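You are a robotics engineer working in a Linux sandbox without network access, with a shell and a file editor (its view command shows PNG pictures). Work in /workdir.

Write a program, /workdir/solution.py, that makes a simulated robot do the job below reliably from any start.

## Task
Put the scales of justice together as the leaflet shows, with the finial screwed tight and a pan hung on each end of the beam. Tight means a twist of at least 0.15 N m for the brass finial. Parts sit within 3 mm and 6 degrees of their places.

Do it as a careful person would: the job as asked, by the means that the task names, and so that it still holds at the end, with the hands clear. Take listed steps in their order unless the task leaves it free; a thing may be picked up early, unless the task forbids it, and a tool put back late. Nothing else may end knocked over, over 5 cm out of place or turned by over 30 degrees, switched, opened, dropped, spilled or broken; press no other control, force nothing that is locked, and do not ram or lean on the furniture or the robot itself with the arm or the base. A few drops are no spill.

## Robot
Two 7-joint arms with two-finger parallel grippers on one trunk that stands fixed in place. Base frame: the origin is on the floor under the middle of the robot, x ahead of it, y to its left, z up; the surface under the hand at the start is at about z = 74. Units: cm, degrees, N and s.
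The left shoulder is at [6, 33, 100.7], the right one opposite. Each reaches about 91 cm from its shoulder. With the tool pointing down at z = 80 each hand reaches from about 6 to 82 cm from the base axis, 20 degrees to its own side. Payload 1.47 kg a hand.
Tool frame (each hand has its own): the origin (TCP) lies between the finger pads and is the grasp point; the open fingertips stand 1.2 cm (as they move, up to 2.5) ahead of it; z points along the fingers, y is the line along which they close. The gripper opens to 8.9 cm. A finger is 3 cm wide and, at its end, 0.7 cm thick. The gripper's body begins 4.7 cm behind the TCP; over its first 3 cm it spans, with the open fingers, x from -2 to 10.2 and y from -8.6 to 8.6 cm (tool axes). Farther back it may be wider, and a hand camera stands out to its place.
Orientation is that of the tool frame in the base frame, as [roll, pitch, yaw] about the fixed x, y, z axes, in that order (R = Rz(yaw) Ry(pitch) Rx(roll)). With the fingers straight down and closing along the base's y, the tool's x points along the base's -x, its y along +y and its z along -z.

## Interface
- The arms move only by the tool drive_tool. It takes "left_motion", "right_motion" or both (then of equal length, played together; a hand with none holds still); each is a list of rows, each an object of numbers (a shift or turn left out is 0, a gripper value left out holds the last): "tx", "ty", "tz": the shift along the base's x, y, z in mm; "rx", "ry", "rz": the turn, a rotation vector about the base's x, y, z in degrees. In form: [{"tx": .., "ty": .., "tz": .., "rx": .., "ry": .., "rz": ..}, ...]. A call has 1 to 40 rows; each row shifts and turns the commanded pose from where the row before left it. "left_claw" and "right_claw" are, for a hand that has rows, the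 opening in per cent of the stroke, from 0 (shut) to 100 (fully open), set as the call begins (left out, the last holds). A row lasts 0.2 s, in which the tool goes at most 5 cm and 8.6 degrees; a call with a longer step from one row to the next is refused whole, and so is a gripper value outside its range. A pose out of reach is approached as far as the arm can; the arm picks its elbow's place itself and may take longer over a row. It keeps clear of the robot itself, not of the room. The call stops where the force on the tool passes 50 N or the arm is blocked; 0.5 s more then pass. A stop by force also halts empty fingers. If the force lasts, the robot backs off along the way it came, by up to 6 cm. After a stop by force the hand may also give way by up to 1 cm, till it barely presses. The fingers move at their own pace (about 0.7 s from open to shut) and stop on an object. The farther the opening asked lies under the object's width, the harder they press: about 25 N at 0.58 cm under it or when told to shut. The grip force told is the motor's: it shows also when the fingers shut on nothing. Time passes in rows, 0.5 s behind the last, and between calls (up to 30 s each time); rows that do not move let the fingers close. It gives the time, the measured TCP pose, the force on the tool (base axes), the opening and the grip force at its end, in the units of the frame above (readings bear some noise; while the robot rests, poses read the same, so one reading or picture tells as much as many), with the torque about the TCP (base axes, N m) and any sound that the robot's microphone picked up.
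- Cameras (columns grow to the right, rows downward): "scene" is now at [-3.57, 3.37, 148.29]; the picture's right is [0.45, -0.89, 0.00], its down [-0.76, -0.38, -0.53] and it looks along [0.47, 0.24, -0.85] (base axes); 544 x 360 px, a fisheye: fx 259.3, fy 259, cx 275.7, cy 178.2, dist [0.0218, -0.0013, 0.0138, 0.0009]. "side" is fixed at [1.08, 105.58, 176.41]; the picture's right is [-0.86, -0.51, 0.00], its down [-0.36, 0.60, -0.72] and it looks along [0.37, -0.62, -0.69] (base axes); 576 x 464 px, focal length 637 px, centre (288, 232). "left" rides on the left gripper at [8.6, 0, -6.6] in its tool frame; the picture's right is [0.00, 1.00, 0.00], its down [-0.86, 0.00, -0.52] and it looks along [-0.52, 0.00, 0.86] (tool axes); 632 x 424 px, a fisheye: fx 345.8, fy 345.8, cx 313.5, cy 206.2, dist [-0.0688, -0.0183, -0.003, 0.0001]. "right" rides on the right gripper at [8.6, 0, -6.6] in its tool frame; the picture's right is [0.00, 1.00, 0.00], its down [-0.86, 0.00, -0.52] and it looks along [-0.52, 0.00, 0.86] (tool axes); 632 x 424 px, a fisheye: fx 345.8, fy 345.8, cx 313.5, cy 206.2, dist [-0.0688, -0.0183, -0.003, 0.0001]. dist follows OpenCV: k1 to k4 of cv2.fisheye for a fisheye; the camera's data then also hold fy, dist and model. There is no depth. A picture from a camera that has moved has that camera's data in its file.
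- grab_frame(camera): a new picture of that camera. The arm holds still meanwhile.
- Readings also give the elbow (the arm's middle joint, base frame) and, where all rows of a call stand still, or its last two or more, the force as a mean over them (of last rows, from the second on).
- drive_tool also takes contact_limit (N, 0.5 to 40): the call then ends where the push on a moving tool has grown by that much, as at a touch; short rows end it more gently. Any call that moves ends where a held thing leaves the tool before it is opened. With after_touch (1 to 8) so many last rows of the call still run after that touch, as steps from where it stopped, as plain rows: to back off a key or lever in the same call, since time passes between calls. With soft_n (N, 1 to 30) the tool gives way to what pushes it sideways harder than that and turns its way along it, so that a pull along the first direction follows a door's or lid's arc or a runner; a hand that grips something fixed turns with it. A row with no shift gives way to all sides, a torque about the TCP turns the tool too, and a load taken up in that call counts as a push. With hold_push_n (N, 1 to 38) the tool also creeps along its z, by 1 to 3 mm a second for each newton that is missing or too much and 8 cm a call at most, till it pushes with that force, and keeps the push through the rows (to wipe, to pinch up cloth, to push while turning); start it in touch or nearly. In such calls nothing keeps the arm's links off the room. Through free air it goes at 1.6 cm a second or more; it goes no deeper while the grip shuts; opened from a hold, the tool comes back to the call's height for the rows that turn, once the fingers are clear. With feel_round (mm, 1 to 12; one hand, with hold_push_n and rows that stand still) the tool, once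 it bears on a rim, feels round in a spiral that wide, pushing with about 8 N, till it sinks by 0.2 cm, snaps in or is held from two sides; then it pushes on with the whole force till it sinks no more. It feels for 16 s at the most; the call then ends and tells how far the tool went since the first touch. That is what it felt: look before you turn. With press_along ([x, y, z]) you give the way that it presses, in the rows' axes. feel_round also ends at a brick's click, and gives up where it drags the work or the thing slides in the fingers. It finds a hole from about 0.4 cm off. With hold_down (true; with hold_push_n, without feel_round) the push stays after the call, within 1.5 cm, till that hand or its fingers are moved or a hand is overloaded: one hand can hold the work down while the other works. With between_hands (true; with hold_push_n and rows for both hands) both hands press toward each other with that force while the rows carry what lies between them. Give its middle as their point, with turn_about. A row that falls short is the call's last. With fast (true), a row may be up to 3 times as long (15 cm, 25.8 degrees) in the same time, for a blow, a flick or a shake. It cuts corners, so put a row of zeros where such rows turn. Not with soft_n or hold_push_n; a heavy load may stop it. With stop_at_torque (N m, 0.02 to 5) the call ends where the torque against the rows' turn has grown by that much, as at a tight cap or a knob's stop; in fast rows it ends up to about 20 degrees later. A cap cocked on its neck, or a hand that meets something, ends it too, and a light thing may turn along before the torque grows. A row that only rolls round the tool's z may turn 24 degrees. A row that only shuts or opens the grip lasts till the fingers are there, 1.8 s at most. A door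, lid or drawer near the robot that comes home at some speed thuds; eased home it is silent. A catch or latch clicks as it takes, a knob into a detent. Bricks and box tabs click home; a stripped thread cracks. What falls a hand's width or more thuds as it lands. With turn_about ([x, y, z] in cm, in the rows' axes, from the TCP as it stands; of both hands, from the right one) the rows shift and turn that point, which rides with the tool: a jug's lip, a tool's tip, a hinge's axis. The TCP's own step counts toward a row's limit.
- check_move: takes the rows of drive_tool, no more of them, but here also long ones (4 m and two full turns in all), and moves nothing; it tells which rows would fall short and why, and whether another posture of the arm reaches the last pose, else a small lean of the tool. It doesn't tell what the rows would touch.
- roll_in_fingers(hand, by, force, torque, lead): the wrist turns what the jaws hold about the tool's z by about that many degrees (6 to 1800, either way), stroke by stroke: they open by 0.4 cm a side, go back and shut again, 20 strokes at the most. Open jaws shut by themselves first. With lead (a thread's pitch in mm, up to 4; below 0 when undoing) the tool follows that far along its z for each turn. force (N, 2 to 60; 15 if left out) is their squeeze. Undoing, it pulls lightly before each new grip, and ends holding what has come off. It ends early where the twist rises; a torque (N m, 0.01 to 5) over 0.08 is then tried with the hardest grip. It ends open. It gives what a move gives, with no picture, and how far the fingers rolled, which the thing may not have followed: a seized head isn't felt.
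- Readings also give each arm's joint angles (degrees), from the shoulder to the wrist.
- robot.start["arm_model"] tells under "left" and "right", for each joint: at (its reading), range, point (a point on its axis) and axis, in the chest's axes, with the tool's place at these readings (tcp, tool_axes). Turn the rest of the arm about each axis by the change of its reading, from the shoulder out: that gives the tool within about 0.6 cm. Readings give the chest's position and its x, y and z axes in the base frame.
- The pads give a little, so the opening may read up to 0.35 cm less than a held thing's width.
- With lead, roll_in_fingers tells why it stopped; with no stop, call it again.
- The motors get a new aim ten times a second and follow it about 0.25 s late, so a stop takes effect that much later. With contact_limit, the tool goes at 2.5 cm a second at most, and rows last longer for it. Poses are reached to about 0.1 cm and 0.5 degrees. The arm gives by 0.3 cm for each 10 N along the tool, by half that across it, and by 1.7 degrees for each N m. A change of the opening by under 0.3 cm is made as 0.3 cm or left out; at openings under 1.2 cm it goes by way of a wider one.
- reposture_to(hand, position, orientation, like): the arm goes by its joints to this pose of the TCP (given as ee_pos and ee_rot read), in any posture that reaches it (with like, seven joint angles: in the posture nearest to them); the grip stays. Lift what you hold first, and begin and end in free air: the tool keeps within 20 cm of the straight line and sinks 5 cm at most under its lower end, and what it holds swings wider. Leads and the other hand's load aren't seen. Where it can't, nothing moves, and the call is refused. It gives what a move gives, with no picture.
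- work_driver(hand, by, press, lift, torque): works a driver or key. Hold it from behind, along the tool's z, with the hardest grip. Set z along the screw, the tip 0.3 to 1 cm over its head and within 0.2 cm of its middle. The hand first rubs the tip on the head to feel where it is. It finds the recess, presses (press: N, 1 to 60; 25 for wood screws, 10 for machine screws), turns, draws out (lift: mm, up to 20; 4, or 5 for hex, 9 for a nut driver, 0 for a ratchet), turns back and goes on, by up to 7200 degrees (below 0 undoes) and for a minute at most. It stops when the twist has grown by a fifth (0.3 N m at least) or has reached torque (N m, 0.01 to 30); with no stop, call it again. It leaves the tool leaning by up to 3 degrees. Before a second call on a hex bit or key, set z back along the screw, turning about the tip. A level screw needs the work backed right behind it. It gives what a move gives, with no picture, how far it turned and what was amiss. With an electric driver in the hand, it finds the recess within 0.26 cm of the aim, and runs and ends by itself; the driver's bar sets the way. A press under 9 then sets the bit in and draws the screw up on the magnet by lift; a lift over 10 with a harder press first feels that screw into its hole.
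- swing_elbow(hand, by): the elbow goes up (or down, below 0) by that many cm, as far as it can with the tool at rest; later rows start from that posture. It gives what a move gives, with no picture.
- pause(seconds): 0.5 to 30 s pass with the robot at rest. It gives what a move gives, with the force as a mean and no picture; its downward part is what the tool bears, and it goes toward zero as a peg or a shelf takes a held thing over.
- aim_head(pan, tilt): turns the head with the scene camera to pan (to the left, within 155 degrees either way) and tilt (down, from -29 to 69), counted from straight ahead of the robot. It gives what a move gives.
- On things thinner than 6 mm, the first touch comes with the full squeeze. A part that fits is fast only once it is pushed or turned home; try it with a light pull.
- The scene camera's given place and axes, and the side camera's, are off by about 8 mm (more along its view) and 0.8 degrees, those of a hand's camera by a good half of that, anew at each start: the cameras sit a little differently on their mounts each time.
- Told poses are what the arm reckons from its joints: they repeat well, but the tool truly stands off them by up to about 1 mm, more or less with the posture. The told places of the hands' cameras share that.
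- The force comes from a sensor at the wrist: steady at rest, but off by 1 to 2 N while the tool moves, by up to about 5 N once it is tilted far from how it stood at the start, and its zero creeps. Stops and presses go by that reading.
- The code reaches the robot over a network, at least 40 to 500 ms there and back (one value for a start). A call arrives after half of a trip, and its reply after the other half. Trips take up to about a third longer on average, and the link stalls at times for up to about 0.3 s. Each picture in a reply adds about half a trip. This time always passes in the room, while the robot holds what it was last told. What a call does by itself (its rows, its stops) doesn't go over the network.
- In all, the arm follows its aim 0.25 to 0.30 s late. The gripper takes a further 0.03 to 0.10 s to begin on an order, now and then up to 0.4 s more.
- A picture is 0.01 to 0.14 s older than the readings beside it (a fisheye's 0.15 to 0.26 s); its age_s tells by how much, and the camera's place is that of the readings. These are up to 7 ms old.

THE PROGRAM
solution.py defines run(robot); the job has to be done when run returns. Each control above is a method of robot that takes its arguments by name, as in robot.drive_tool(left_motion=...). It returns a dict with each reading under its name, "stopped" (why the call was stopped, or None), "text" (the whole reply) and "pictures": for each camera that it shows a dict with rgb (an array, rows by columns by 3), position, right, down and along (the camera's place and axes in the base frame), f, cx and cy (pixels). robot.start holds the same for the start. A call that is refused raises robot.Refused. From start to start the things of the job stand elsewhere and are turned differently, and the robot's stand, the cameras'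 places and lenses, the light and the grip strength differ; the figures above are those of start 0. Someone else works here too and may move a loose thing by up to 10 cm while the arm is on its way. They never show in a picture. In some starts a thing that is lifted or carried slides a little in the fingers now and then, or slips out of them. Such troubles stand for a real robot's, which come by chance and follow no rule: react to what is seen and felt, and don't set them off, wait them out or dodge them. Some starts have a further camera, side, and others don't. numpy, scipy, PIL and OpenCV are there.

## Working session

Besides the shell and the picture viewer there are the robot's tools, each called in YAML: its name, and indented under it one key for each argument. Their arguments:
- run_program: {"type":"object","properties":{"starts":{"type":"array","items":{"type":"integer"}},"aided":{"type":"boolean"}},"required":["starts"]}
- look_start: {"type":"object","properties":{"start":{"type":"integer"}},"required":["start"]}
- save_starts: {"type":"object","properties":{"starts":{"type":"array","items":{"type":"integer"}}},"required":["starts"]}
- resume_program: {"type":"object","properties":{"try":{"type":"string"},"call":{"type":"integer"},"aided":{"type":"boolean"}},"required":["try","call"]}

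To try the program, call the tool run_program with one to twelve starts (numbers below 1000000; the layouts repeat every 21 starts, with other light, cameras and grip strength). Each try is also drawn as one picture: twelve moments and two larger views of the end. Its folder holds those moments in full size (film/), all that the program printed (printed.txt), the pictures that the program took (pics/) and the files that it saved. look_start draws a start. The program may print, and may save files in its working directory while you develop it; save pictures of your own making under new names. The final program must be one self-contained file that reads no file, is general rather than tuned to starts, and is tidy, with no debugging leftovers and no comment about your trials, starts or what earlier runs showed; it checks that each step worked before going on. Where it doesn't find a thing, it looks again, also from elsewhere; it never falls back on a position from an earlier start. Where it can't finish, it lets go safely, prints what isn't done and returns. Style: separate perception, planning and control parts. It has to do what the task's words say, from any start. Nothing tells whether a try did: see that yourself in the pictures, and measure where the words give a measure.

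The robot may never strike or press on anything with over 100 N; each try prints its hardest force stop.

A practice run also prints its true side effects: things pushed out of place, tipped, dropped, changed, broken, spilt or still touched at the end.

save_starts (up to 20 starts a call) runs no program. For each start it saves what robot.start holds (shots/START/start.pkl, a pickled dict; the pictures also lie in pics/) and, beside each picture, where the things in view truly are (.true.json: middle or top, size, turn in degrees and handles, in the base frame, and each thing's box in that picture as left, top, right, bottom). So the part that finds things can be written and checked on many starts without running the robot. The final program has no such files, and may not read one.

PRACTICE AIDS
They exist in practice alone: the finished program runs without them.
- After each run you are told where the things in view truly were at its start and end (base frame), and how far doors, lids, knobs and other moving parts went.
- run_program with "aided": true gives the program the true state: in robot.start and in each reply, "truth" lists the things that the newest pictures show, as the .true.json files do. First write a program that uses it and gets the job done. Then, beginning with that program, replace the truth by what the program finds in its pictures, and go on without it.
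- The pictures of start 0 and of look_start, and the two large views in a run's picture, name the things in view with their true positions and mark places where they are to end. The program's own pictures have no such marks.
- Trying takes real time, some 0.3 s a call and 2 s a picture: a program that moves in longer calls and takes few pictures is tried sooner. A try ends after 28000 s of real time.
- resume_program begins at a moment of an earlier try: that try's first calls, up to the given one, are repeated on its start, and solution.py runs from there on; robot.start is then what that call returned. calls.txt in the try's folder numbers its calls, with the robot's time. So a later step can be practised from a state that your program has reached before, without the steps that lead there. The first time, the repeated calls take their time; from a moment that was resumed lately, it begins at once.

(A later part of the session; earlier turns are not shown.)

View /workdir/runs/031_start91/film.png

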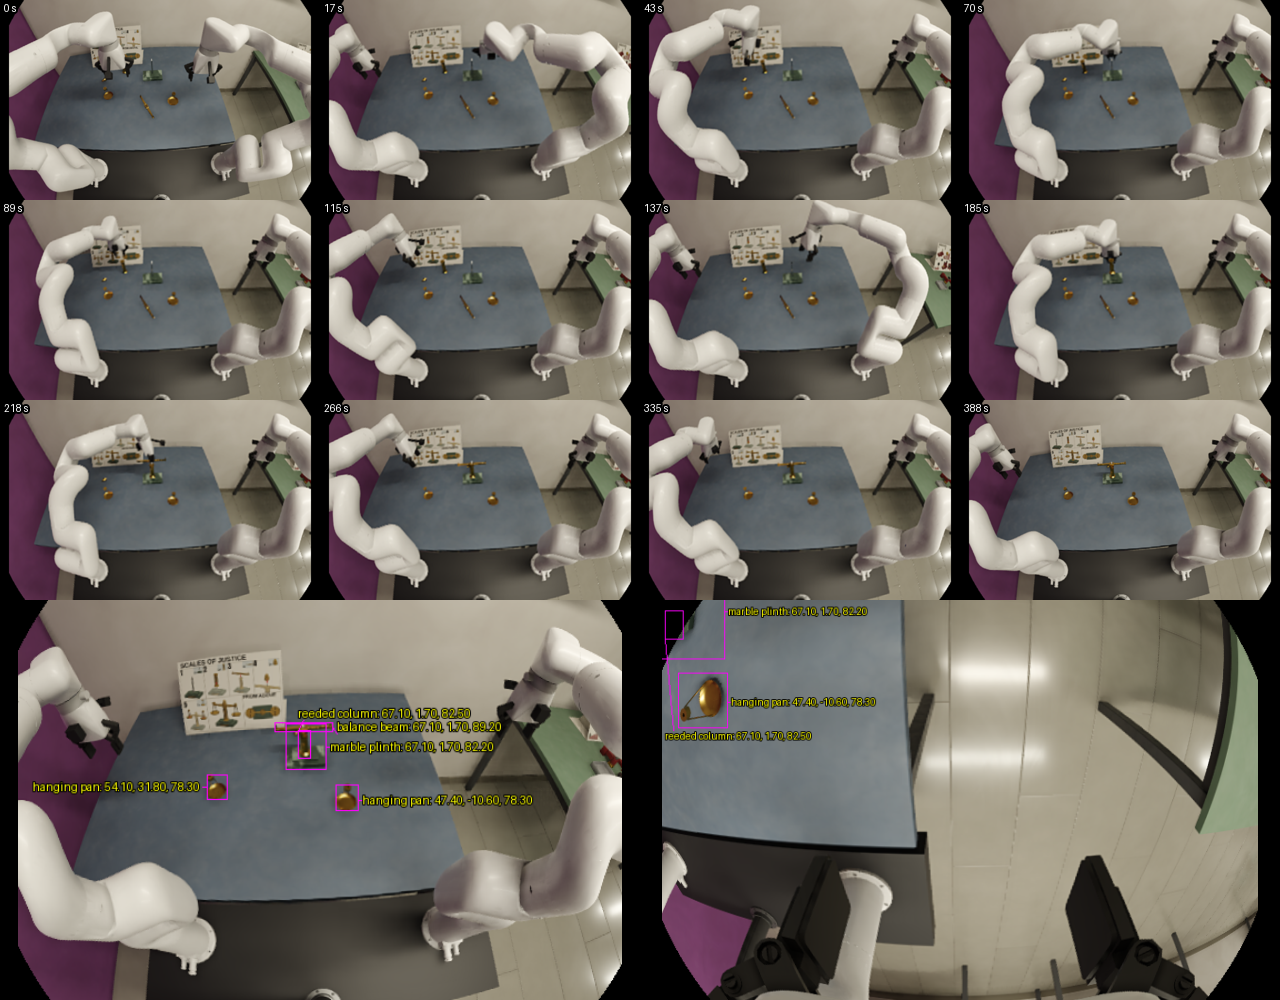

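```bash
cd /workdir && ls runs/031_start91 && cat runs/031_start91/calls.txt | tail -110 | cut -c1-170; wc -l src/*.py
```

```text
calls.txt
film
film.png
pics
printed.txt
solution.py
68 151.1 s reposture_to
69 152.3 s drive_tool
70 156.2 s drive_tool
71 157.2 s pause
72 157.3 s grab_frame
73 158.5 s drive_tool
74 162.3 s drive_tool
75 163.5 s drive_tool
76 170.2 s drive_tool
77 171.3 s pause
78 171.4 s grab_frame
79 173.7 s drive_tool
80 174.8 s pause
81 174.9 s grab_frame
82 176.2 s drive_tool
83 184.9 s drive_tool
84 189.0 s drive_tool
85 190.4 s drive_tool
86 193.0 s drive_tool
87 194.1 s pause
88 194.2 s grab_frame
89 196.1 s drive_tool
90 199.1 s drive_tool
91 200.2 s pause
92 200.3 s grab_frame
93 201.4 s drive_tool
94 205.5 s drive_tool
95 206.5 s drive_tool
96 211.8 s drive_tool
97 212.9 s pause
98 213.0 s grab_frame
99 215.3 s drive_tool
100 216.4 s pause
101 216.5 s grab_frame
102 217.8 s drive_tool
103 221.4 s drive_tool
104 222.5 s drive_tool
105 225.3 s drive_tool
106 226.4 s pause
107 226.5 s grab_frame
108 229.2 s drive_tool
109 236.6 s drive_tool
110 237.7 s pause
111 237.8 s grab_frame
112 238.9 s drive_tool
113 242.7 s drive_tool
114 243.7 s drive_tool
115 249.5 s drive_tool
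116 251.2 s drive_tool
117 253.8 s drive_tool
118 254.9 s pause
119 255.0 s grab_frame
120 258.7 s drive_tool
121 259.8 s pause
122 260.0 s grab_frame
123 266.1 s drive_tool
124 267.2 s pause
125 267.3 s grab_frame
126 271.0 s drive_tool
127 271.9 s reposture_to
128 276.0 s drive_tool
129 277.1 s pause
130 277.2 s grab_frame
131 280.3 s drive_tool
132 281.4 s pause
133 281.4 s grab_frame
134 287.6 s drive_tool
135 288.7 s pause
136 288.8 s grab_frame
137 297.7 s drive_tool
138 299.3 s reposture_to
139 302.0 s drive_tool
140 303.1 s pause
141 303.1 s grab_frame
142 305.7 s drive_tool
143 306.8 s pause
144 306.8 s grab_frame
145 311.2 s drive_tool
146 312.3 s pause
147 312.3 s grab_frame
148 317.1 s drive_tool
149 318.8 s reposture_to
150 323.1 s drive_tool
151 324.2 s pause
152 324.3 s grab_frame
153 328.8 s drive_tool
154 329.6 s reposture_to
155 331.4 s drive_tool
156 332.5 s pause
157 332.6 s grab_frame
158 335.0 s drive_tool
159 336.1 s pause
160 336.2 s grab_frame
161 339.3 s drive_tool
162 340.4 s pause
163 340.5 s grab_frame
164 343.4 s drive_tool
165 344.4 s pause
166 344.5 s grab_frame
167 358.7 s drive_tool
168 359.8 s pause
169 359.9 s grab_frame
170 362.8 s drive_tool
171 363.9 s pause
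172 364.0 s grab_frame
173 366.9 s drive_tool
174 368.0 s pause
175 368.1 s grab_frame
176 386.7 s drive_tool
177 387.8 s reposture_to
   108 src/a_geometry.py
   238 src/b_shapes.py
   270 src/c_vision.py
   479 src/d_scene.py
    91 src/e_kinematics.py
   146 src/f_grasps.py
   380 src/g_planner.py
   104 src/h_control.py
   614 src/i_job.py
  2430 total
```

```bash
cd /workdir && sed -n 1,330p src/i_job.py
```

```text
# ---------------------------------------------------------------------------
# Control: getting about and looking, with one hand at a time
# ---------------------------------------------------------------------------

PARKS = {"left": hand_down((44, 52, 108)), "right": hand_down((44, -52, 108))}
LOOKOUTS = [
    {"left": [((58, 40, 103), 0, 35), ((58, 24, 103), 90, 15), ((58, 32, 103), -90, 15)],
     "right": [((58, -8, 103), 0, 35), ((58, -6, 103), -70, 12), ((58, -6, 103), 110, 15)]},
    {"left": [((44, 48, 104), 20, 15), ((64, 50, 103), 60, 25), ((62, 16, 103), 0, 30), ((42, 16, 104), -60, 10)],
     "right": [((44, -26, 104), -20, 15), ((64, -28, 103), -60, 25), ((64, 2, 103), 50, 25), ((42, -2, 104), 60, 10)]},
]
FEELER = 3.0             # N, the touch that ends a careful move


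class Worker:
    def __init__(self, robot):
        self.hands, self.planner, self.scene = Hands(robot), Planner(robot.start), Scene()
        self.hand = None         # the working hand; the other one is parked
        self.grasp = None        # how it holds a part, as last measured
        self.way_back = []       # the poses by which it came into a tight place

    @property
    def tool(self):
        return self.hands.tool(self.hand)

    def space(self, *without):
        things = [thing for thing in self.scene.parts + [self.scene.leaflet] if thing and thing not in without]
        return Space(things, self.scene.calibration.table)

    def route(self, goal):
        held = self.scene.held
        load = apply(inv(self.grasp.tool), SHAPES[held.kind].cloud) if held else np.zeros((0, 3))
        return self.planner.route(self.hand, self.hands.joints(self.hand), self.tool, goal,
                                  self.hands.opening(self.hand), load, self.space())

    def plain_posture(self, tool):
        return self.planner.arms[self.hand].postures(tool[None])[0][0]

    def back_off(self):
        while self.way_back:
            self.hands.straight(self.hand, self.way_back.pop(), 1.0)

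    def park(self, routed=True):
        """Take the hand aside and bring its arm into its plainest posture. With no route, it feels its way up first."""
        self.back_off()
        park = PARKS[self.hand]
        if routed and (path := self.route(park)) is not None:
            self.hands.follow(self.hand, path)
        elif ways := list(self.planner.ways_up(self.hand, self.tool, park[2, 3] - self.tool[2, 3])):
            path = max(ways, key=lambda way: self.space().hand_gap(way[1:], self.hands.opening(self.hand)).min())
            self.hands.follow(self.hand, path, 0.5, contact_limit=2 * FEELER)
        if self.tool[2, 3] < park[2, 3] - 4:
            path = self.route(shift(*5 * unit((park - self.tool)[:3, 3] * (1, 1, 0))) @ self.tool)
            if path is not None:
                self.hands.follow(self.hand, path)
            raise Trouble(f"the {self.hand} hand could not rise high enough for its arm to swing freely")
        self.hands.reposture(self.hand, park, self.plain_posture(park))

    def use(self, hand, opening):
        """Work with this hand from now on; an arm that has wound itself up is straightened."""
        self.back_off()
        if self.hand and (self.hand != hand or np.abs(self.plain_posture(self.tool) - self.hands.joints(hand)).max() > 45):
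            self.park()
        self.hand = hand
        if abs(self.hands.opening(hand) - opening) > 0.3:
            self.hands.open(hand, opening)

    def way_to(self, goal):
        """A clear path to a pose, or None. The hand is parked first if no path leads there from where it is."""
        self.back_off()
        path = self.route(goal)
        if path is None:
            self.park()
            path = self.route(goal)
        return path

    def travel(self, goal):
        path = self.way_to(goal)
        if path is None:
            raise Blocked(f"there is no clear way for the {self.hand} hand")
        rolls = self.scene.held and self.scene.held.kind in ROUND
        self.arrive(self.hands.follow(self.hand, path, GENTLE if rolls else BRISK), goal)

    def creep(self, goal, step=0.5):
        """A straight move that ends at a touch."""
        self.arrive(self.hands.straight(self.hand, goal, step, contact_limit=2 * FEELER), goal)

    def arrive(self, stopped, goal):
        self.check_hold()
        distance, angle = apart(self.tool, goal)
        if distance > 0.5 or angle > 3:
            raise Trouble(f"the {self.hand} hand stayed {distance:.1f} cm and {angle:.0f} degrees short ({stopped})")

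    def check_hold(self):
        held, opening = self.scene.held, self.hands.opening(self.hand)
        if held and opening < 0.15:
            self.scene.forget(held)
            raise Surprise(f"the {held.kind} has left the fingers")
        if held and opening < self.grasp.width - 0.7:
            self.grasp = self.grasp._replace(width=opening, carries=False)
            raise Surprise(f"the {held.kind} has slid and hangs by a thinner place")

    def held_height(self):
        """How far the held part is over the table."""
        cloud = apply(self.tool @ inv(self.grasp.tool), SHAPES[self.scene.held.kind].cloud)
        return cloud[:, 2].min() - self.scene.calibration.table

    def view(self):
        picture = self.hands.picture(self.hand)
        return View(self.hand, picture, self.scene.calibration, self.tool, self.hands.opening(self.hand))

    def look(self):
        """Take a picture and bring the scene and the grasp up to date."""
        view, held = self.view(), self.scene.held
        self.check_hold()
        if held:
            held.pose = self.tool @ inv(self.grasp.tool)
            self.scene.locate_held(view)
            self.grasp = self.grasp._replace(tool=inv(held.pose) @ self.tool)
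        self.scene.update(view)
        return view

    def look_at_plinth(self):
        view = self.look()
        if not self.scene.locate_plinth([view]):
            raise Surprise("the plinth is not where it was")
        return view

    def tour(self, lookouts):
        """Pictures from those of these places that the hands can get to."""
        views = []
        for hand in sorted(lookouts, key=lambda hand: hand != self.hand):
            for lookout in lookouts[hand]:
                self.use(hand, FULL_OPENING)
                path = self.way_to(hand_down(*lookout))
                if path is not None:
                    self.hands.follow(hand, path)
                    views.append(self.view())
        return views

    def round_plinth(self):
        """Lookouts from which the plinth is seen closely and from several sides."""
        middle = self.scene.plinth.middle
        hand = HANDS[int(middle[1] < 0)]
        places = [(middle + apply(turn(Z, azimuth), (-14, 0, 18)), azimuth, 30) for azimuth in (-80, -20, 40, 100, 160)]
        costs = self.planner.arms[hand].postures(np.array([hand_down(*place) for place in places]))[1]
        return {hand: [place for place, cost in zip(places, costs) if np.isfinite(cost)][:4]}

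    def look_round_plinth(self):
        views = self.tour(self.round_plinth())
        if not views or not self.scene.locate_plinth(views):
            raise Surprise("the plinth is not where it was")
        return views


# ---------------------------------------------------------------------------
# Control: taking, leaving and mounting parts
# ---------------------------------------------------------------------------

CAUGHT = {"column": 1.0, "beam": 0.45, "finial": 0.45, "pan": 0.75}   # a part that catches stays higher over its seat
SPIRALS = {"column": 4, "beam": 1.5, "finial": 4, "pan": 4}           # mm; a caught beam is round the stud already
TIGHT = 0.15             # N m
TWIST = 0.24             # N m, well over tight and well under what turns the plinth on the table
THREAD_LEAD = 0.8        # mm


class Handler(Worker):
    def __init__(self, robot):
        super().__init__(robot)
        self.intent = None       # the hand and the tool pose that the present plan depends on

    def pick(self, thing, move):
        opening = move.grasp.width + PLAY
        self.intent = move.hand, move.tool
        self.use(move.hand, opening)
        self.travel(move.tool @ shift(z=-HOVER))
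        if not self.scene.locate(thing, [self.look()]):
            raise Surprise(f"the {thing.kind} is not where it was")
        grasp = renewed(move.grasp, move.tool, thing)
        _, tool = nearest_hold(thing.kind, [table_site(thing.pose)], grasp, move.tool)
        distance, angle = apart(tool, move.tool)
        if distance > 1 or angle > 8 or not fitting(SHAPES[thing.kind].cloud, [grasp]):
            raise Surprise(f"the {thing.kind} has moved")
        if self.space(thing).hand_gap(line(tool @ shift(z=-HOVER), tool), opening).min() < 0:
            raise Trouble(f"the {thing.kind} has to be taken another way")
        self.hands.straight(self.hand, tool @ shift(z=1 - HOVER))
        self.way_back = [tool @ shift(z=-HOVER)]
        self.creep(tool)
        self.hands.open(self.hand, 0)
        width = self.hands.opening(self.hand)
        if abs(width - grasp.width + 0.05) > 0.35:
            self.let_go(opening)
            self.scene.forget(thing)
            self.look()
            raise Trouble(f"the fingers closed to {width:.1f} cm where the {thing.kind} should be")
        self.scene.parts.remove(thing)
        self.scene.held, self.grasp, self.way_back = thing, grasp, []

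    def let_go(self, opening):
        self.hands.open(self.hand, opening)
        self.way_back = [self.planner.retreat(self.hand, self.tool)]
        self.back_off()

    def lower(self, goal, beyond=0.7):
        """Go down till the held part bears; gives how far it then is over its goal."""
        self.hands.straight(self.hand, shift(z=-beyond) @ goal, 0.25, contact_limit=FEELER)
        self.check_hold()
        return self.tool[2, 3] - goal[2, 3]

    def head_for(self, sites):
        """Carry the held part to where the way into the easiest of these sites begins; gives it and the tool's goal."""
        kind = self.scene.held.kind
        placing = self.planner.placing(self.hand, kind, self.grasp, sites, self.space())
        if placing is None:
            raise Trouble(f"the {kind} cannot be brought there as it is held")
        site, goal = placing
        self.intent = self.hand, goal
        self.travel(shift(*site.way[0]) @ goal)
        return site, goal

    def leave(self, site):
        """Let the held part go at a site on the table, and see how it has come to rest."""
        thing, self.scene.held = self.scene.held, None
        thing.pose, thing.perched = site.rest, False
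        self.scene.parts.append(thing)
        self.let_go(self.grasp.width + PLAY)
        if not self.scene.locate(thing, [self.look()]):
            self.scene.forget(thing)

    def put_down(self, site):
        kind = self.scene.held.kind
        _, goal = self.head_for([site])
        self.look()
        if not self.space().admits(kind, site, 1.0):
            raise Surprise(f"the place for the {kind} is no longer free")
        before, (_, goal) = goal, nearest_hold(kind, [site], self.grasp, goal)
        distance, angle = apart(before, goal)
        if distance > 1.5 or angle > 10:
            raise Surprise(f"the {kind} has shifted in the fingers")
        self.creep(shift(z=1.5) @ goal)
        if self.lower(goal, 0.5 if site.rest is site.pose else 0) > 0.7:
            self.look()
            if self.held_height() > 0.7:
                raise Trouble(f"the {kind} did not come down on the table")
        self.leave(site)

    def drag(self, site):
        """Slide the held part over the table; the heavy plinth is lifted just clear of it."""
        held = self.scene.held
        _, goal = nearest_hold(held.kind, [site], self.grasp, site.pose @ inv(held.pose) @ self.tool)
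        raised = shift(z=1.4 if held.kind == "plinth" else 0.05)
        self.hands.follow(self.hand, raised @ np.array([self.tool, goal]), 0.8)
        self.hands.straight(self.hand, goal)
        self.leave(site)

    def line_up(self, site, goal, stations):
        """Bring the held part along these stations of its way, steering by sight; gives the seat and the tool's goal."""
        held = self.scene.held
        for count, (here, there) in enumerate(zip(stations, stations[1:] + stations[-1:] * 3), 1):
            self.look_at_plinth()
            if held.fit < GOOD_FIT:
                raise Trouble(f"the {held.kind} is not seen in the fingers as it should be")
            before, (seat, goal) = goal, nearest_hold(held.kind, seats(self.scene.plinth, held.kind), self.grasp, goal)
            distance, angle = apart(before, goal)
            if distance > 1.5 or angle > 15:
                raise Surprise(f"the {held.kind} and its seat have shifted against each other")
            if distance > 0.3 or angle > 3:
                self.creep(shift(*here) @ goal)
            if here is not there:
                self.way_back.append(shift(*here) @ goal)
            self.creep(shift(*there) @ goal)
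            if count >= len(stations) and distance < 0.08:
                break
        return site._replace(pose=seat.pose), goal

    def insert(self, goal):
        """Slide the held part home, feeling for the hole where it catches; tells whether it got there."""
        kind, over = self.scene.held.kind, self.lower(goal)
        for _ in range(4):
            if over < CAUGHT[kind]:
                break
            self.hands.feel(self.hand, SPIRALS[kind])
            self.check_hold()
            before, over = over, self.tool[2, 3] - goal[2, 3]
            if before - over < 0.15:
                break
        beside_pin = kind == "pan" and np.linalg.norm((self.tool - goal)[:2, 3]) > 0.75
        return -0.55 < over < CAUGHT[kind] and not beside_pin

    def square_up(self, goal):
        """Undo the turn that feeling round may have given the held part."""
        axis, degrees = shift(*(self.tool @ inv(self.grasp.tool))[:3, 3]), rotation_vector(self.tool, goal)[2]
        if abs(degrees) > 0.7:
            self.hands.straight(self.hand, axis @ turn(Z, degrees) @ inv(axis) @ self.tool)

    def mount(self, sites):
        kind = self.scene.held.kind
        site, goal = self.head_for(sites)
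        stations = list(site.way)
        for _ in range(3):
            site, goal = self.line_up(site, goal, stations)
            self.way_back.append(self.tool)
            if self.insert(goal):
                if kind not in ROUND:
                    self.square_up(goal)
                self.scene.held = None
                self.scene.mounted.append((kind, inv(self.scene.plinth.pose) @ site.pose))
                return self.let_go(self.grasp.width + PLAY)
            print(f"the {kind} did not go home")
            self.hands.straight(self.hand, self.way_back.pop(), 1.0)
            stations = stations[-1:]
        raise Trouble(f"the {kind} would not go to its seat")

    def grip_finial(self):
        """Set a hand upright round the finial's drum."""
        self.intent = self.planner.upright_hand(finial_grip(self.scene.plinth.pose), self.space())
        if self.intent is None:
            raise Trouble("no hand can stand upright over the finial")
        hand, tool = self.intent
        self.use(hand, 2 * FINIAL_RADIUS + PLAY)
        self.travel(shift(z=3) @ tool)
        self.look_at_plinth()
        grip = finial_grip(self.scene.plinth.pose)
        if np.linalg.norm(grip - tool[:3, 3]) > 1:
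            raise Surprise("the finial is not where it was")
        tool = pose(tool[:3, :3], grip)
        self.hands.straight(hand, shift(z=2.8) @ tool)
        self.way_back = [shift(z=3) @ tool]
        self.creep(tool)
```

```bash
cd /workdir && sed -n 330,614p src/i_job.py
```

```text
    def screw_finial(self):
        """Roll the finial down its thread till it is hard to turn; tells whether it then bears the twist."""
        self.grip_finial()
        try:
            stiff = any(self.hands.screw(self.hand, 1800, TWIST, THREAD_LEAD) for _ in range(4))
            return stiff and self.hands.bears_twist(self.hand, 1.2 * TIGHT)
        finally:
            self.let_go(2 * FINIAL_RADIUS + PLAY)

    def loosen_finial(self):
        self.grip_finial()
        try:
            self.hands.screw(self.hand, -540, 2 * TWIST, -THREAD_LEAD)
        finally:
            self.let_go(2 * FINIAL_RADIUS + PLAY)


# ---------------------------------------------------------------------------
# Control: the job, step by step
# ---------------------------------------------------------------------------

FINIAL = 2               # its place among the mounted parts
PATIENCE = 90            # moves for one step; one that fails, other than by chance, counts as four
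SEARCHES = 4             # surveys in a row that may miss a part
IN_PLACE = (0.3, 4.5)    # cm and degrees; the angle leaves room for an error in measuring it


def in_place(deviation):
    """Whether a part that is seen so far from its seat counts as mounted."""
    return deviation is not None and (np.array(apart(deviation, np.eye(4))) < IN_PLACE).all()


class Job(Handler):
    def __init__(self, robot):
        super().__init__(robot)
        self.tight = self.inspected = False
        self.setbacks = 0        # since the held part was taken
        self.searches = 0        # since all parts were last known
        self.approved = None     # where the plinth stood when it was last found workable

    def undone(self):
        steps = list(PARTS[1 + len(self.scene.mounted):])
        if not self.tight:
            steps.insert(len(steps) - steps.count("pan"), "tightening")
        return (*steps, "inspection") if not self.inspected else ()

    def start(self):
        for self.hand in HANDS:
            self.park(routed=False)

    def free_seats(self, kind, *without):
        plinth = self.scene.plinth
        if not plinth or kind != self.undone()[0]:
            return []
        return [site for site in seats(plinth, kind) if self.space(plinth, *without).admits(kind, site, 0.8)]

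    def survey(self):
        """Look the table over, from more and more places while something is missing."""
        scene, views = self.scene, []
        for lookouts in LOOKOUTS:
            views += self.tour(lookouts)
            scene.survey(views)
            if not scene.missing and all(part.fit > SURE_FIT for part in scene.parts if part.kind in scene.fallen):
                return
        if scene.plinth:
            views += self.tour(self.round_plinth())
            kind = self.undone()[0]
            sites = seats(scene.plinth, kind) if kind in PARTS else []
            scene.search(views, [(kind, site.pose) for site in sites])
            for part in scene.others():
                if part.kind == kind and part.perched:
                    self.take_as_mounted(part, sites)
        if scene.missing:
            raise Trouble("not found: " + ", ".join(scene.missing))

    def take_as_mounted(self, part, sites):
        """A part that has fallen right onto its seat stays there."""
        for site in sites:
            if any(in_place(inv(site.pose) @ T) for T in part.pose @ symmetries(part.kind)):
                self.scene.parts.remove(part)
                self.scene.mounted.append((part.kind, inv(self.scene.plinth.pose) @ site.pose))
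                return

    def measure(self, index):
        """How far a mounted part is from its seat, seen from here and, if it seems off, from other sides."""
        deviation = self.scene.deviation(index, [self.look_at_plinth()])
        return deviation if in_place(deviation) else self.scene.deviation(index, self.look_round_plinth())

    def check_seat(self, index, deviation):
        """Make sure that a part is in its place; one that is not will be taken off and mounted anew."""
        kind, offset = self.scene.mounted[index]
        if not in_place(deviation):
            del self.scene.mounted[index]
            self.scene.fallen.add(kind)
            if deviation is not None:
                self.scene.parts.append(Thing(kind, self.scene.plinth.pose @ offset @ deviation, perched=True))
            raise Surprise(f"the {kind} is not seen in its place")
        distance, angle = apart(deviation, np.eye(4))
        print(f"the {kind} sits {10 * distance:.1f} mm and {angle:.1f} degrees from its place")

    def carry_out(self, thing, move):
        self.setbacks = 0
        way = self.way_off_seat(thing, move)
        self.pick(thing, move)
        self.way_back = [offset @ self.tool for offset in way]
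        self.deliver(move.site)

    def way_off_seat(self, thing, move):
        """How a part has to be drawn off the scales so that it does not pull them over."""
        sites = seats(self.scene.plinth, thing.kind) if thing.kind == self.undone()[0] else []
        sites = [site for site in sites if threaded(thing, site)]
        way = self.planner.way_off(thing, move, sites, self.space(thing)) if sites else []
        if way is None:
            self.intent = move.hand, move.tool
            raise Blocked(f"the {thing.kind} cannot be drawn off the scales that way")
        return way

    def deliver(self, site):
        if site.rest is None:
            self.mount(self.free_seats(self.scene.held.kind))
            index = len(self.scene.mounted) - 1
            self.check_seat(index, self.measure(index))
        elif site.way:
            self.put_down(site)
        else:
            self.tight &= self.scene.held.kind != "plinth"       # the plinth is held by the finial, which may turn
            self.drag(site)

    def slide_plinth(self, suits=lambda plinth: True):
        """The shortest slide of the plinth to where it suits and the rest of the job is easy, or None."""
        if self.undone()[0] == "tightening":     # the loose finial covers all that the plinth could be held by
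            return None
        plinth, bare = self.scene.plinth, self.space(*self.scene.parts)
        return self.planner.drag(plinth, self.space(plinth),
                                 lambda moved: suits(moved) and self.planner.workable(moved, bare, 3.5))

    def prepare(self):
        """A thing that should be moved before the next step, and the move, or None.

        That is the plinth if it is out of easy reach, or a part that the growing scales would shield."""
        plinth, bare = self.scene.plinth, self.space(*self.scene.parts)
        if self.approved is None or apart(self.approved, plinth.pose)[0] > 1:
            move = None if self.planner.workable(plinth, bare, 6) else self.slide_plinth()
            if move:
                return plinth, move
            self.approved = plinth.pose
        for kind, model in list(stages(plinth))[1:]:
            for thing in self.scene.parts:
                if thing.kind == kind and not self.planner.takeable(thing, bare.plus(model)):
                    move = self.planner.choose(thing, [], self.space(thing))
                    if move:
                        return thing, move
        return None

    def way_to_seat(self, thing, *without):
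        """The first move that brings a part to a seat, if these other things were gone, or None."""
        sites = self.free_seats(thing.kind, thing, *without)
        return self.planner.choose(thing, sites, self.space(thing, *without)) if sites else None

    def fetch(self, kind):
        """A part of this kind and the first move that brings it to its seat, else something that makes room for it."""
        things = [thing for thing in self.scene.parts if thing.kind == kind]
        options = [(thing, move) for thing in things if (move := self.way_to_seat(thing))]
        if options:
            return min(options, key=lambda option: option[1].cost)
        for thing in things:
            for other, move in self.ways_to_make_room(thing):
                if move:
                    return other, move
        raise Trouble(f"the {kind} is out of reach")

    def draw_near(self, thing, space):
        return self.planner.drag(thing, space, lambda moved: self.planner.takeable(moved, space, 2.5))

    def ways_to_make_room(self, thing):
        """Draw a part nearer, clear away what keeps it from its seat, or move the plinth."""
        plinth, planner = self.scene.plinth, self.planner
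        takeable = planner.takeable(thing, self.space(thing))
        if not takeable:
            yield thing, self.draw_near(thing, self.space(thing))
        centre = (plinth if takeable else thing).middle
        loose = sorted(self.scene.others(thing, plinth), key=lambda other: np.linalg.norm(other.middle - centre))
        for gone in (loose[:count + 1] for count in range(len(loose))):
            if self.way_to_seat(thing, *gone) or not takeable and self.draw_near(thing, self.space(thing, *gone)):
                for other in reversed(gone):
                    yield other, planner.choose(other, [], self.space(other))
                break
        rest = self.space(thing, plinth)
        if takeable:
            if not planner.workable(plinth, self.space(*self.scene.parts), 3.5):
                yield plinth, self.slide_plinth()
            yield thing, self.draw_near(thing, self.space(thing))
        elif planner.takeable(thing, rest, 4):
            yield plinth, self.slide_plinth(lambda moved: planner.takeable(thing, rest.plus(moved), 4))
        elif drag := self.draw_near(thing, rest):
            yield plinth, self.slide_plinth(lambda moved: planner.slides_freely(thing, drag, rest.plus(moved)))

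    def go_on_holding(self, to_seat):
        """Find a new way for the part that is still in the hand."""
        held = self.scene.held
        self.back_off()
        sites = self.free_seats(held.kind) if to_seat and not self.scene.missing else []
        move = self.planner.choose(held, sites, self.space(), (self.hand, self.grasp)) if self.grasp.carries else None
        if move is None:
            return self.drop_off()
        self.deliver(move.site)

    def drop_off(self):
        """Set the held part down, however it may come to rest: on the freest spot, unless it is low already."""
        if self.held_height() > 3:
            spot, = self.space().free_spots([MIDDLE])
            self.travel(hand_down(spot + 20 * Z))
        self.hands.straight(self.hand, shift(z=-self.held_height() - 0.3) @ self.tool, 0.4, contact_limit=FEELER)
        self.scene.forget(self.scene.held)
        self.let_go(max(self.grasp.width, 3) + PLAY)

    def tighten(self):
        """Screw the finial home. If it turns stiff while it is still high, it is undone for a new try."""
        stiff = self.screw_finial()
        self.scene.mounted[FINIAL] = "finial", shift(z=FINIAL_SEAT)
        if not in_place(self.measure(FINIAL)):
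            self.scene.mounted[FINIAL] = "finial", shift(z=THREAD_TOP)
            if stiff:
                self.loosen_finial()
            if self.measure(FINIAL) is None and len(self.scene.mounted) == FINIAL + 1:
                self.check_seat(FINIAL, None)
            raise Trouble("the finial has not gone down its thread")
        if not stiff:
            raise Trouble("the finial is not tight")
        print(f"the finial is home and bears a twist of over {TIGHT} N m")
        self.tight = True

    def inspect(self):
        views = self.look_round_plinth()
        for index in (FINIAL + 1, FINIAL + 2):
            self.check_seat(index, self.scene.deviation(index, views))
        self.inspected = True

    def step(self):
        if self.scene.held:
            self.go_on_holding(self.setbacks < 3)
        elif self.scene.missing:
            self.searches += 1
            self.survey()
            self.searches = 0
        elif self.undone()[0] == "inspection":
            self.inspect()
        elif job := self.prepare():
            self.carry_out(*job)
        elif self.undone()[0] == "tightening":
            self.tighten()
        else:
            self.carry_out(*self.fetch(self.undone()[0]))

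    def attempt(self, action, *arguments):
        """Carry out an action and note what goes wrong; gives how much patience that has taken."""
        self.intent = None
        try:
            action(*arguments)
        except (Trouble, ValueError, cv2.error) as trouble:
            print(trouble)
            self.setbacks += 1
            if not isinstance(trouble, Surprise):
                if self.intent:
                    self.planner.shunned.append((*self.intent, np.inf if isinstance(trouble, Blocked) else SHUN))
                return 4
        return 1

    def work(self):
        self.attempt(self.start)
        spent = Counter()
        while (steps := self.undone()) and spent[steps] < PATIENCE and self.searches < SEARCHES:
            if not spent[steps]:
                self.planner.shunned.clear()
            spent[steps] += self.attempt(self.step)
        for _ in range(3):
            if self.scene.held:
                self.attempt(self.go_on_holding, False)
        self.attempt(self.park)
        print("Not done: " + ", ".join(self.undone()) if self.undone() else "The scales are put together.")


def run(robot):
    Job(robot).work()
```

```bash
cd /workdir && cat src/g_planner.py
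```

```text
# ---------------------------------------------------------------------------
# Planning: clearances, routes and the choice of grasps
# ---------------------------------------------------------------------------

HOVER = 8.0              # how far the open hand stands back for a look before it takes a part
PLAY = 1.4               # how much wider than a part the fingers open
HANDLING = 4.0           # the cost of one more pick and place, against the costs of awkward grasps
SHUN = 2.5               # the cost of a pose that has led to trouble
EASY_TILT = dict.fromkeys(SHAPES, 25) | {"finial": 45}   # degrees of the hand's lean at a seat that cost 1
LINK_RADIUS = 5.5
BULGES = ((-7, 0), (0, 10), (0, -10), (-15, 0), (-10, 15), (-10, -15), (8, 0), (16, 0), (-24, 0))   # detours of a route
TABLE = ((20, -55), (110, 75))   # the corners of its top, roughly
ROLL = 30                # how far a fallen part may roll

# Zones of the table, as x and y spans, in which parts are set down; both hands reach the middle.
MIDDLE = ((42, 62), (-16, 20))
SIDES = [((46, 66), (28, 48)), ((46, 66), (-32, -16)), ((46, 66), (12, 44)), ((46, 66), (-28, 0))]

# A beam that is held by its faces cannot be set down flat; let go like this, it tips onto its underside.
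TIPPED = [shift(z=0.6) @ resting("beam", turn(X, roll)) for roll in (48, -48)]

Site = namedtuple("Site", "pose way rest")               # way: the offsets through which a part comes in, if lifted
Move = namedtuple("Move", "cost hand grasp tool site")   # tool: where the hand takes the part


def table_site(T, rest=None):
    """A place on the table, with the pose in which a part that is left there comes to rest. Seats have none."""
    return Site(T, [2.5 * Z], T if rest is None else rest)


def seats(plinth, kind):
    """The free seats for a kind of part. Each way ends just over the first touch."""
    if kind != "pan":
        height = {"column": STEP_TOP, "beam": STEP_TOP + COLUMN_HEIGHT, "finial": THREAD_TOP}[kind]
        return [Site(plinth.pose @ shift(z=height), [(STUD_TOP - height + gap) * Z for gap in (2.0, 0.45)], None)]
    beam = plinth.pose @ dict(plinth.mounted)["beam"]
    hung = [plinth.pose @ offset for other, offset in plinth.mounted if other == "pan"]
    ends = beam @ turn(Z, np.array([0, 180])) @ shift(PIN_SPAN, 0, BEAM_HEIGHT - BOSS_BOTTOM)
    ways = [np.array([start, (2.3, 0, 2.6), (0, 0, 2.6), (0, 0, 2.0)])
            for start in ((6.3, 0, 2.6), (2.3, 5.9, 2.6), (2.3, -5.9, 2.6))]
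    return [Site(end, list(way @ end[:3, :3].T), None)
            for end in ends if all(apart(end, pan)[0] > PIN_SPAN for pan in hung) for way in ways]


def threaded(thing, seat):
    """Whether a part is at a seat or part of the way on to it. A pan may hang anywhere on the beam's arm."""
    x, y, z = apply(inv(seat.pose), thing.pose[:3, 3])
    return np.hypot(max(x, -x - PIN_SPAN * (thing.kind == "pan"), 0), y) < 3 and -2 < z < seat.way[-1][2] + 0.3


def stages(plinth):
    """Each kind that is yet to be mounted, with the scales as they will stand by then."""
    for kind in PARTS[1 + len(plinth.mounted):]:
        yield kind, plinth
        plinth = plinth.moved(np.eye(4))
        plinth.mounted.append((kind, inv(plinth.pose) @ seats(plinth, kind)[0].pose))


def nearest_hold(kind, sites, grasp, tool):
    """The site, and the tool pose that holds a part there, which lie nearest to a tool pose."""
    holds = [(site, hold) for site in sites for hold in site.pose @ symmetries(kind) @ grasp.tool]
    return min(holds, key=lambda pair: np.dot(apart(pair[1], tool), (1, 0.2)))


def exposure(points):
    """How far a part that fell at these points could roll past the table's edge."""
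    xy = np.asarray(points)[..., :2]
    return np.maximum(ROLL - np.minimum(xy - TABLE[0], TABLE[1] - xy).min(-1), 0)


def hand_points(opening):
    """The hand's boxes, with room to spare round all but the fingers' ends, and their corners."""
    boxes = np.vstack([hand_boxes(opening), [CAMERA_BOX]])
    boxes[4:] += (-0.5, 0.5)
    return boxes, np.array([(x, y, z) for xs, ys, zs in boxes for x in xs for y in ys for z in zs])


class Space:
    """The room that the table and some things leave free."""

    def __init__(self, things, table):
        self.things, self.table = things, table
        self.cloud = np.vstack([thing.cloud for thing in things] + [[(0, 0, -1e3)]])
        self.tree = cKDTree(self.cloud)

    def plus(self, thing):
        return Space(self.things + [thing], self.table)

    def top(self, kinds):
        return max([thing.cloud[:, 2].max() for thing in self.things if thing.kind in kinds] + [self.table])

    def free_spots(self, zones):
        """The roomiest spot in each of these zones of the table, all well apart."""
        chosen = []
        for (x0, x1), (y0, y1) in zones:
            spots = np.array([(x, y, self.table) for x in range(x0, x1 + 1, 4) for y in range(y0, y1 + 1, 4)], float)
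            room = cKDTree(self.cloud[:-1, :2]).query(spots[:, :2])[0]
            merit = np.minimum(room, 18) - 0.1 * np.linalg.norm(spots - spots.mean(0), axis=1) - 0.4 * exposure(spots)
            for other in chosen:
                merit -= 100 * (np.linalg.norm(spots - other, axis=1) < 12)
            chosen.append(spots[merit.argmax()])
        return chosen

    def distance(self, points):
        return np.minimum(self.tree.query(points, distance_upper_bound=10)[0], 10)

    def hand_gap(self, tools, opening):
        """How far the hand stays from the things (3 cm at most); negative where it meets the table."""
        boxes, corners = hand_points(opening)
        gaps = np.where(apply(tools, corners)[..., 2].min(1) > self.table + 0.07, 3.0, -1.0)
        bounds = np.stack([corners.min(0), corners.max(0)], -1)[None]
        for chunk in np.array_split(np.flatnonzero(gaps > 0), 1 + len(tools) // 100):
            if len(chunk):
                near = self.cloud[cKDTree(tools[chunk, :3, 3]).query(self.cloud)[0] < 30]
                local = apply(inv(tools[chunk]), near)
                index = np.nonzero(box_distance(local, bounds) < 3)
                np.minimum.at(gaps, chunk[index[0]], box_distance(local[index], boxes))
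        return gaps

    def link_gap(self, arm, joints):
        """How far the forearm and the wrist stay from the things and the table."""
        points = arm.forward(joints)[1]
        spine = np.concatenate([np.linspace(points[:, 3], points[:, 4], 8), points[None, :, 6]])
        return np.minimum(self.distance(spine), spine[..., 2] - self.table).min(0) - LINK_RADIUS

    def admits(self, kind, site, gap):
        """Whether a part keeps this far from the things at a site and on its way there."""
        places = pose(p=np.array(site.way + [np.zeros(3)])) @ site.pose
        return self.load_gap(places, SHAPES[kind].cloud).min() > gap

    def load_gap(self, tools, load):
        return self.distance(apply(tools, load)).min(1) if len(load) else np.full(len(tools), 10.0)


class Planner:
    def __init__(self, start):
        self.arms = {hand: Arm(start, hand) for hand in HANDS}
        self.shunned = []        # (hand, tool pose, cost) for what has led to trouble in the present step

    def shun(self, hand, tools):
        """The extra cost of tool poses within about 4 cm or 25 degrees of those that led to trouble."""
        return sum(np.where(np.linalg.norm((tools - tool) * (7, 7, 7, 1), axis=(1, 2)) < 4, cost, 0)
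                   for other, tool, cost in self.shunned if other == hand)

    def burden(self, hand, tools, openings, space):
        """How awkward each tool pose is; infinite if it is out of reach or not clear."""
        gaps, cost = np.zeros(len(tools)), np.full(len(tools), np.inf)
        near = self.arms[hand].stretch(tools) < LONGEST_STRETCH + 0.5
        for opening in np.unique(openings[near]):
            gaps[near & (openings == opening)] = space.hand_gap(tools[near & (openings == opening)], opening)
        clear = gaps > 0.07
        if clear.any():
            joints, awkward = self.arms[hand].postures(tools[clear])
            awkward[space.link_gap(self.arms[hand], joints) < 1] = np.inf
            cost[clear] = awkward + np.maximum(1 - gaps[clear], 0)
        return cost

    def rate(self, hand, kind, grasps, site, space):
        """The cost of each grasp at a site, and the tool pose of its best look-alike.

        The hand has to be clear on its way in, and should have room overhead on its way out."""
        alike = site.pose @ symmetries(kind)[:, None] @ np.array([grasp.tool for grasp in grasps])
        tools, widths = alike.reshape(-1, 4, 4), np.tile([grasp.width for grasp in grasps], len(alike))
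        tilt = 180 - lean(tools)
        at_seat = np.where(tilt < 65, (tilt / EASY_TILT[kind]) ** 2 + 8 * np.maximum(-tools[:, 2, 0], 0), np.inf)
        cost = self.shun(hand, tools) + (at_seat if site.rest is None else np.zeros(len(tools)))
        stations = [(tools, widths)] + [(tools @ shift(z=-back), widths + PLAY) for back in (0, HOVER / 2, HOVER)]
        stations += [(shift(*offset) @ tools, widths) for offset in site.way]
        worst = np.where(np.isfinite(cost), 0, np.inf)
        for poses, openings in stations:
            alive = np.isfinite(worst)
            if alive.any():
                worst[alive] = np.maximum(worst[alive], self.burden(hand, poses[alive], openings[alive], space))
        leaning = np.isfinite(worst) & (tilt > 20)
        if leaning.any():
            overhead = [space.hand_gap(shift(z=up) @ tools[leaning] @ shift(z=-HOVER), widths[leaning].max() + PLAY)
                        for up in (4, 8, 12)]
            worst[leaning] += 2 * HANDLING * (np.min(overhead, axis=0) < 1.5)
        cost = (cost + worst + 0.2 * (1 - tools[:, 0, 0])).reshape(alike.shape[:2])
        return cost.min(0), alike[cost.argmin(0), np.arange(len(grasps))]

    def spare_sites(self, kind, zones, space):
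        """Places in these zones of the table where a part can be set down and taken anew."""
        sites = []
        for spot in space.free_spots(zones):
            for attitude, yaws in RESTS[kind][:2 if kind in ROUND else 1]:
                for place in shift(*spot) @ turn(Z, np.arange(0, yaws[-1] + 1, 30)):
                    sites.append(table_site(place @ resting(kind, attitude)))
                    if kind == "beam":
                        sites += [table_site(place @ tipped, sites[-1].rest) for tipped in TIPPED]
        return [site for site in sites if space.admits(kind, site, 2.5)]

    def choose(self, thing, seats, space, holding=None):
        """The first move of the easiest way to bring a part to one of its seats, or None.

        With no seats given it is put aside. Holding is the hand and the grasp, if the part
        is in a hand already; with no way to a seat it is then put aside as well."""
        grasps = [grasp for grasp in grasps_at(thing.kind, thing.pose) if grasp.carries] + ([holding[1]] if holding else [])
        own = np.array([grasp.cost for grasp in grasps])

        def rated(site):
            return np.array([self.rate(hand, thing.kind, grasps, site, space)[0] for hand in HANDS])

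        first, tools = zip(*(self.rate(hand, thing.kind, grasps, table_site(thing.pose), space) for hand in HANDS))
        if holding:
            first = np.full(np.shape(first), np.inf)
            first[HANDS.index(holding[0]), -1] = 0
        if not np.isfinite(first).any():
            return None
        never = np.full(np.shape(first), np.inf)
        sites, arriving, leaving = [None] + seats, [never] + [rated(site) for site in seats], [first] + [never] * len(seats)
        for zones, enough in (([], 2 * HANDLING), ([MIDDLE, MIDDLE], 4 * HANDLING), (SIDES, np.inf)):
            for site in self.spare_sites(thing.kind, zones, space):
                sites.append(site)
                arriving.append(rated(site))
                leaving.append(arriving[-1] if site.rest is site.pose else rated(table_site(site.rest)))
            pairs = np.array(leaving)[:, None] + np.array(arriving) + own + HANDLING
            graph = pairs.min((2, 3))
            totals, before = dijkstra(np.where(np.isfinite(graph), graph, 0), indices=0, return_predecessors=True)
            totals[1 + len(seats):] += (1e3 if holding else np.inf) if seats else 0
            step = 1 + np.r_[totals[1:], np.inf].argmin()
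            total = np.r_[totals, np.inf][step]
            if total < enough:
                break
        if not np.isfinite(total):
            return None
        while before[step] != 0:
            step = before[step]
        h, g = np.unravel_index(pairs[0, step].argmin(), pairs.shape[2:])
        return Move(total, HANDS[h], grasps[g], tools[h][g], sites[step])

    def placing(self, hand, kind, grasp, sites, space):
        """The easiest of these sites for a part that is held so, with the tool's pose there, or None."""
        ratings = [self.rate(hand, kind, [grasp], site, space) for site in sites]
        options = [(costs[0], site, tools[0]) for site, (costs, tools) in zip(sites, ratings) if np.isfinite(costs[0])]
        return min(options, key=lambda option: option[0])[1:] if options else None

    def way_off(self, thing, move, seats, space):
        """The offsets, last to first, by which a part comes free of the seats that it is threaded on, or None."""
        for seat in seats:
            aside = (seat.pose - thing.pose)[:3, 3] * (1, 1, 0)
            way = pose(p=np.array([offset + aside * (np.hypot(*offset[:2]) > 1) for offset in seat.way]))
            burdens = self.burden(move.hand, way @ move.tool, np.full(len(way), move.grasp.width), space)
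            if np.isfinite(burdens).all() and space.load_gap(way[:1], thing.cloud).min() > 0.5:
                return way
        return None

    def workable(self, plinth, space, limit):
        """Whether each step that is left can be done with no more than this cost."""
        if len(plinth.mounted) <= 3 and self.upright_hand(finial_grip(plinth.pose), space) is None:
            return False
        return all(self.easy(kind, seats(model, kind)[:3], space.plus(model), limit) for kind, model in stages(plinth))

    def takeable(self, thing, space, limit=8):
        return self.easy(thing.kind, [table_site(thing.pose)], space, limit)

    def easy(self, kind, sites, space, limit):
        """Whether a part can be held at one of these sites with no more than this cost."""
        grasps = sorted((g for g in grasps_at(kind, sites[0].pose) if g.carries and g.cost < limit), key=lambda g: g.cost)
        batches = [grasps[first:first + 40] for first in range(0, len(grasps), 40)]
        return any((self.rate(hand, kind, batch, site, space)[0] + [g.cost for g in batch]).min() < limit
                   for batch in batches for site in sites for hand in HANDS)

    def upright_hand(self, point, space):
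        """The hand and tool pose that can best roll the finial with the TCP at this point, or None."""
        tools = np.array([hand_down(point, azimuth) for azimuth in range(-180, 180, 15)])
        if space.hand_gap(tools, 2 * FINIAL_RADIUS + PLAY).min() < 0.07:
            return None
        costs = []
        for hand in HANDS:
            joints, cost = self.arms[hand].postures(np.vstack([tools, shift(z=3) @ tools]))
            costs.append(cost.reshape(2, -1).max(0) + np.abs(joints[:len(tools), 6]) / 180 + self.shun(hand, tools))
        h, t = np.unravel_index(np.argmin(costs), np.shape(costs))
        return (HANDS[h], tools[t]) if np.isfinite(costs[h][t]) else None

    def drag(self, thing, space, suits):
        """The shortest slide of a thing over the table that makes it suit, as a Move, or None."""
        if thing.cloud[:, 2].min() > space.table + STEP_TOP - 0.5:
            return None
        grasps = fitting(apply(inv(thing.pose), thing.cloud), grasps_at(thing.kind, thing.pose))
        moves = []
        for hand in HANDS if grasps else []:
            costs, tools = self.rate(hand, thing.kind, grasps, table_site(thing.pose), space)
            moves += [Move(cost + g.cost, hand, g, tool, None) for cost, g, tool in zip(costs, grasps, tools) if cost < np.inf]
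        moves = sorted(moves, key=lambda move: move.cost)[:8]
        centre = shift(*thing.pose[:2, 3])
        slides = [(np.hypot(x, y) + abs(yaw) / 6, shift(x, y) @ centre @ turn(Z, yaw) @ inv(centre))
                  for x in range(-21, 7, 3) for y in range(-15, 16, 3) for yaw in (0, 25, -25, 50, -50)]
        for _, slide in sorted(slides, key=lambda pair: pair[0])[1:] if moves else []:
            site = Site(slide @ thing.pose, [], slide @ thing.pose)
            clear = next((move for move in moves if self.slides_freely(thing, move._replace(site=site), space)), None)
            if clear and suits(thing.moved(slide)):
                return clear._replace(site=site)
        return None

    def slides_freely(self, thing, move, space):
        """Whether a drag keeps both the thing and the hand clear."""
        motions = np.vstack([[thing.pose], line(thing.pose, move.site.pose)]) @ inv(thing.pose)
        gaps = space.load_gap(motions, thing.cloud)
        if gaps.min() < min(1.5, gaps[0] - 0.15) or gaps[-1] < 1.5:
            return False
        tools = np.vstack([motions @ move.tool, [motions[-1] @ move.tool @ shift(z=-HOVER)]])
        return np.isfinite(self.burden(move.hand, tools, np.full(len(tools), move.grasp.width + PLAY), space)).all()

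    def retreat(self, hand, tool):
        """The pose to which a hand draws back along its fingers, as far as the arm's reach lets it."""
        tools = tool @ pose(p=np.outer(np.linspace(HOVER, 3, 6), -Z))
        within = self.arms[hand].stretch(tools) < LONGEST_STRETCH + 0.3
        return tools[within.argmax() if within.any() else -1]

    def climb(self, hand, tool, height):
        """A path up by this height that draws in where the arm's reach ends, or None."""
        arm = self.arms[hand]
        inward = unit((arm.shoulder - tool[:3, 3]) * (1, 1, 0))
        rises, pulls = np.linspace(0, height, 2 + int(height / 2))[1:], np.arange(0, 18, 1.5)
        tools = pose(p=rises[:, None, None] * Z + pulls[:, None] * inward) @ tool
        within = arm.stretch(tools) < LONGEST_STRETCH - 0.7 * (rises[:, None] > 2)
        if not within.any(1).all():
            return None
        return np.vstack([[tool], tools[np.arange(len(rises)), within.argmax(1)]])

    def ways_up(self, hand, tool, height):
        """Paths up by this height: at once, or after drawing back along the fingers."""
        for back in (0, 3, 6, 9):
            drawn = shift(z=0.1 * back) @ tool @ shift(z=-back)
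            rest = self.climb(hand, drawn, max(height - (drawn - tool)[2, 3], 0.01))
            if rest is not None:
                yield np.vstack([[tool], line(tool, drawn), rest[1:]])

    def route(self, hand, joints, start, goal, opening, load, space):
        """A clear path for the tool: up, across and down.

        The load, a held part's points in the tool frame, is kept away from the table's edges if it can be."""
        arm = self.arms[hand]
        outline = np.vstack([hand_points(opening)[1], load])

        def lowest(tools):
            return apply(tools, outline)[..., 2].min(-1)

        def gaps(tools):
            return np.minimum(space.hand_gap(tools, opening), space.load_gap(tools, load))

        def clear(path):
            needed = np.min([np.linalg.norm((path[:, :3, 3] - end[:3, 3]) / (4, 4, 40), axis=1) + 0.7 * gap - 0.1
                             for end, gap in zip((start, goal), at_ends)], axis=0)
            return (gaps(path) >= np.minimum(needed, 2.0)).all()

        def passable(path):
            passed = arm.follow(path, joints) if clear(path) else None
            return passed is not None and space.link_gap(arm, passed).min() > 0.5

        at_ends = gaps(np.array([start, goal]))
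        distance, angle = apart(start, goal)
        if distance < 6 and angle < 30 and passable(line(start, goal)):
            return line(start, goal)
        tall = ("column", "pan") if len(load) else ("column", "pan", "plinth", "finial")
        safe = max(space.top(tall) + 2.5, space.table + 6, min(lowest(goal), space.table + 22))
        for level in safe + np.array([0, 5, 10, -4, -8]):
            up, down = (next(filter(clear, self.ways_up(hand, end, level - lowest(end))), None) for end in (start, goal))
            risen = arm.follow(up, joints) if up is not None and down is not None else None
            if risen is None:
                continue
            arrived = arm.postures(down[-1:])[0][0]
            count = int(max(apart(up[-1], down[-1])[0] / 1.2, np.abs(arrived - risen[-1]).max() / 4)) + 3
            shares = np.linspace(0, 1, count)
            swing = arm.forward(risen[-1] + shares[:, None] * (arrived - risen[-1]))[0]
            bumps = np.sin(np.pi * np.array([shares, shares ** 2.5, (1 - shares) ** 2.5]))
            direct = (np.linspace(up[-1], down[-1], count) - swing)[:, :3, 3] * (1, 1, 0)
            detours = [(0, 0, 0), direct] + [np.outer(bump, (*bulge, 0)) for bulge in BULGES for bump in bumps]
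            ways = [pose(p=detour) @ swing for detour in detours]
            if len(load):
                ways.sort(key=lambda way: (exposure(way[:, :3, 3]).max() - exposure(way[[0, -1], :3, 3]).max()) // 3)
            for across in ways:
                across[:, 2, 3] += np.maximum(level - lowest(across), 0)
                path = np.vstack([up[1:], across[1:-1], down[::-1]])
                if passable(path):
                    return path
        return None
```

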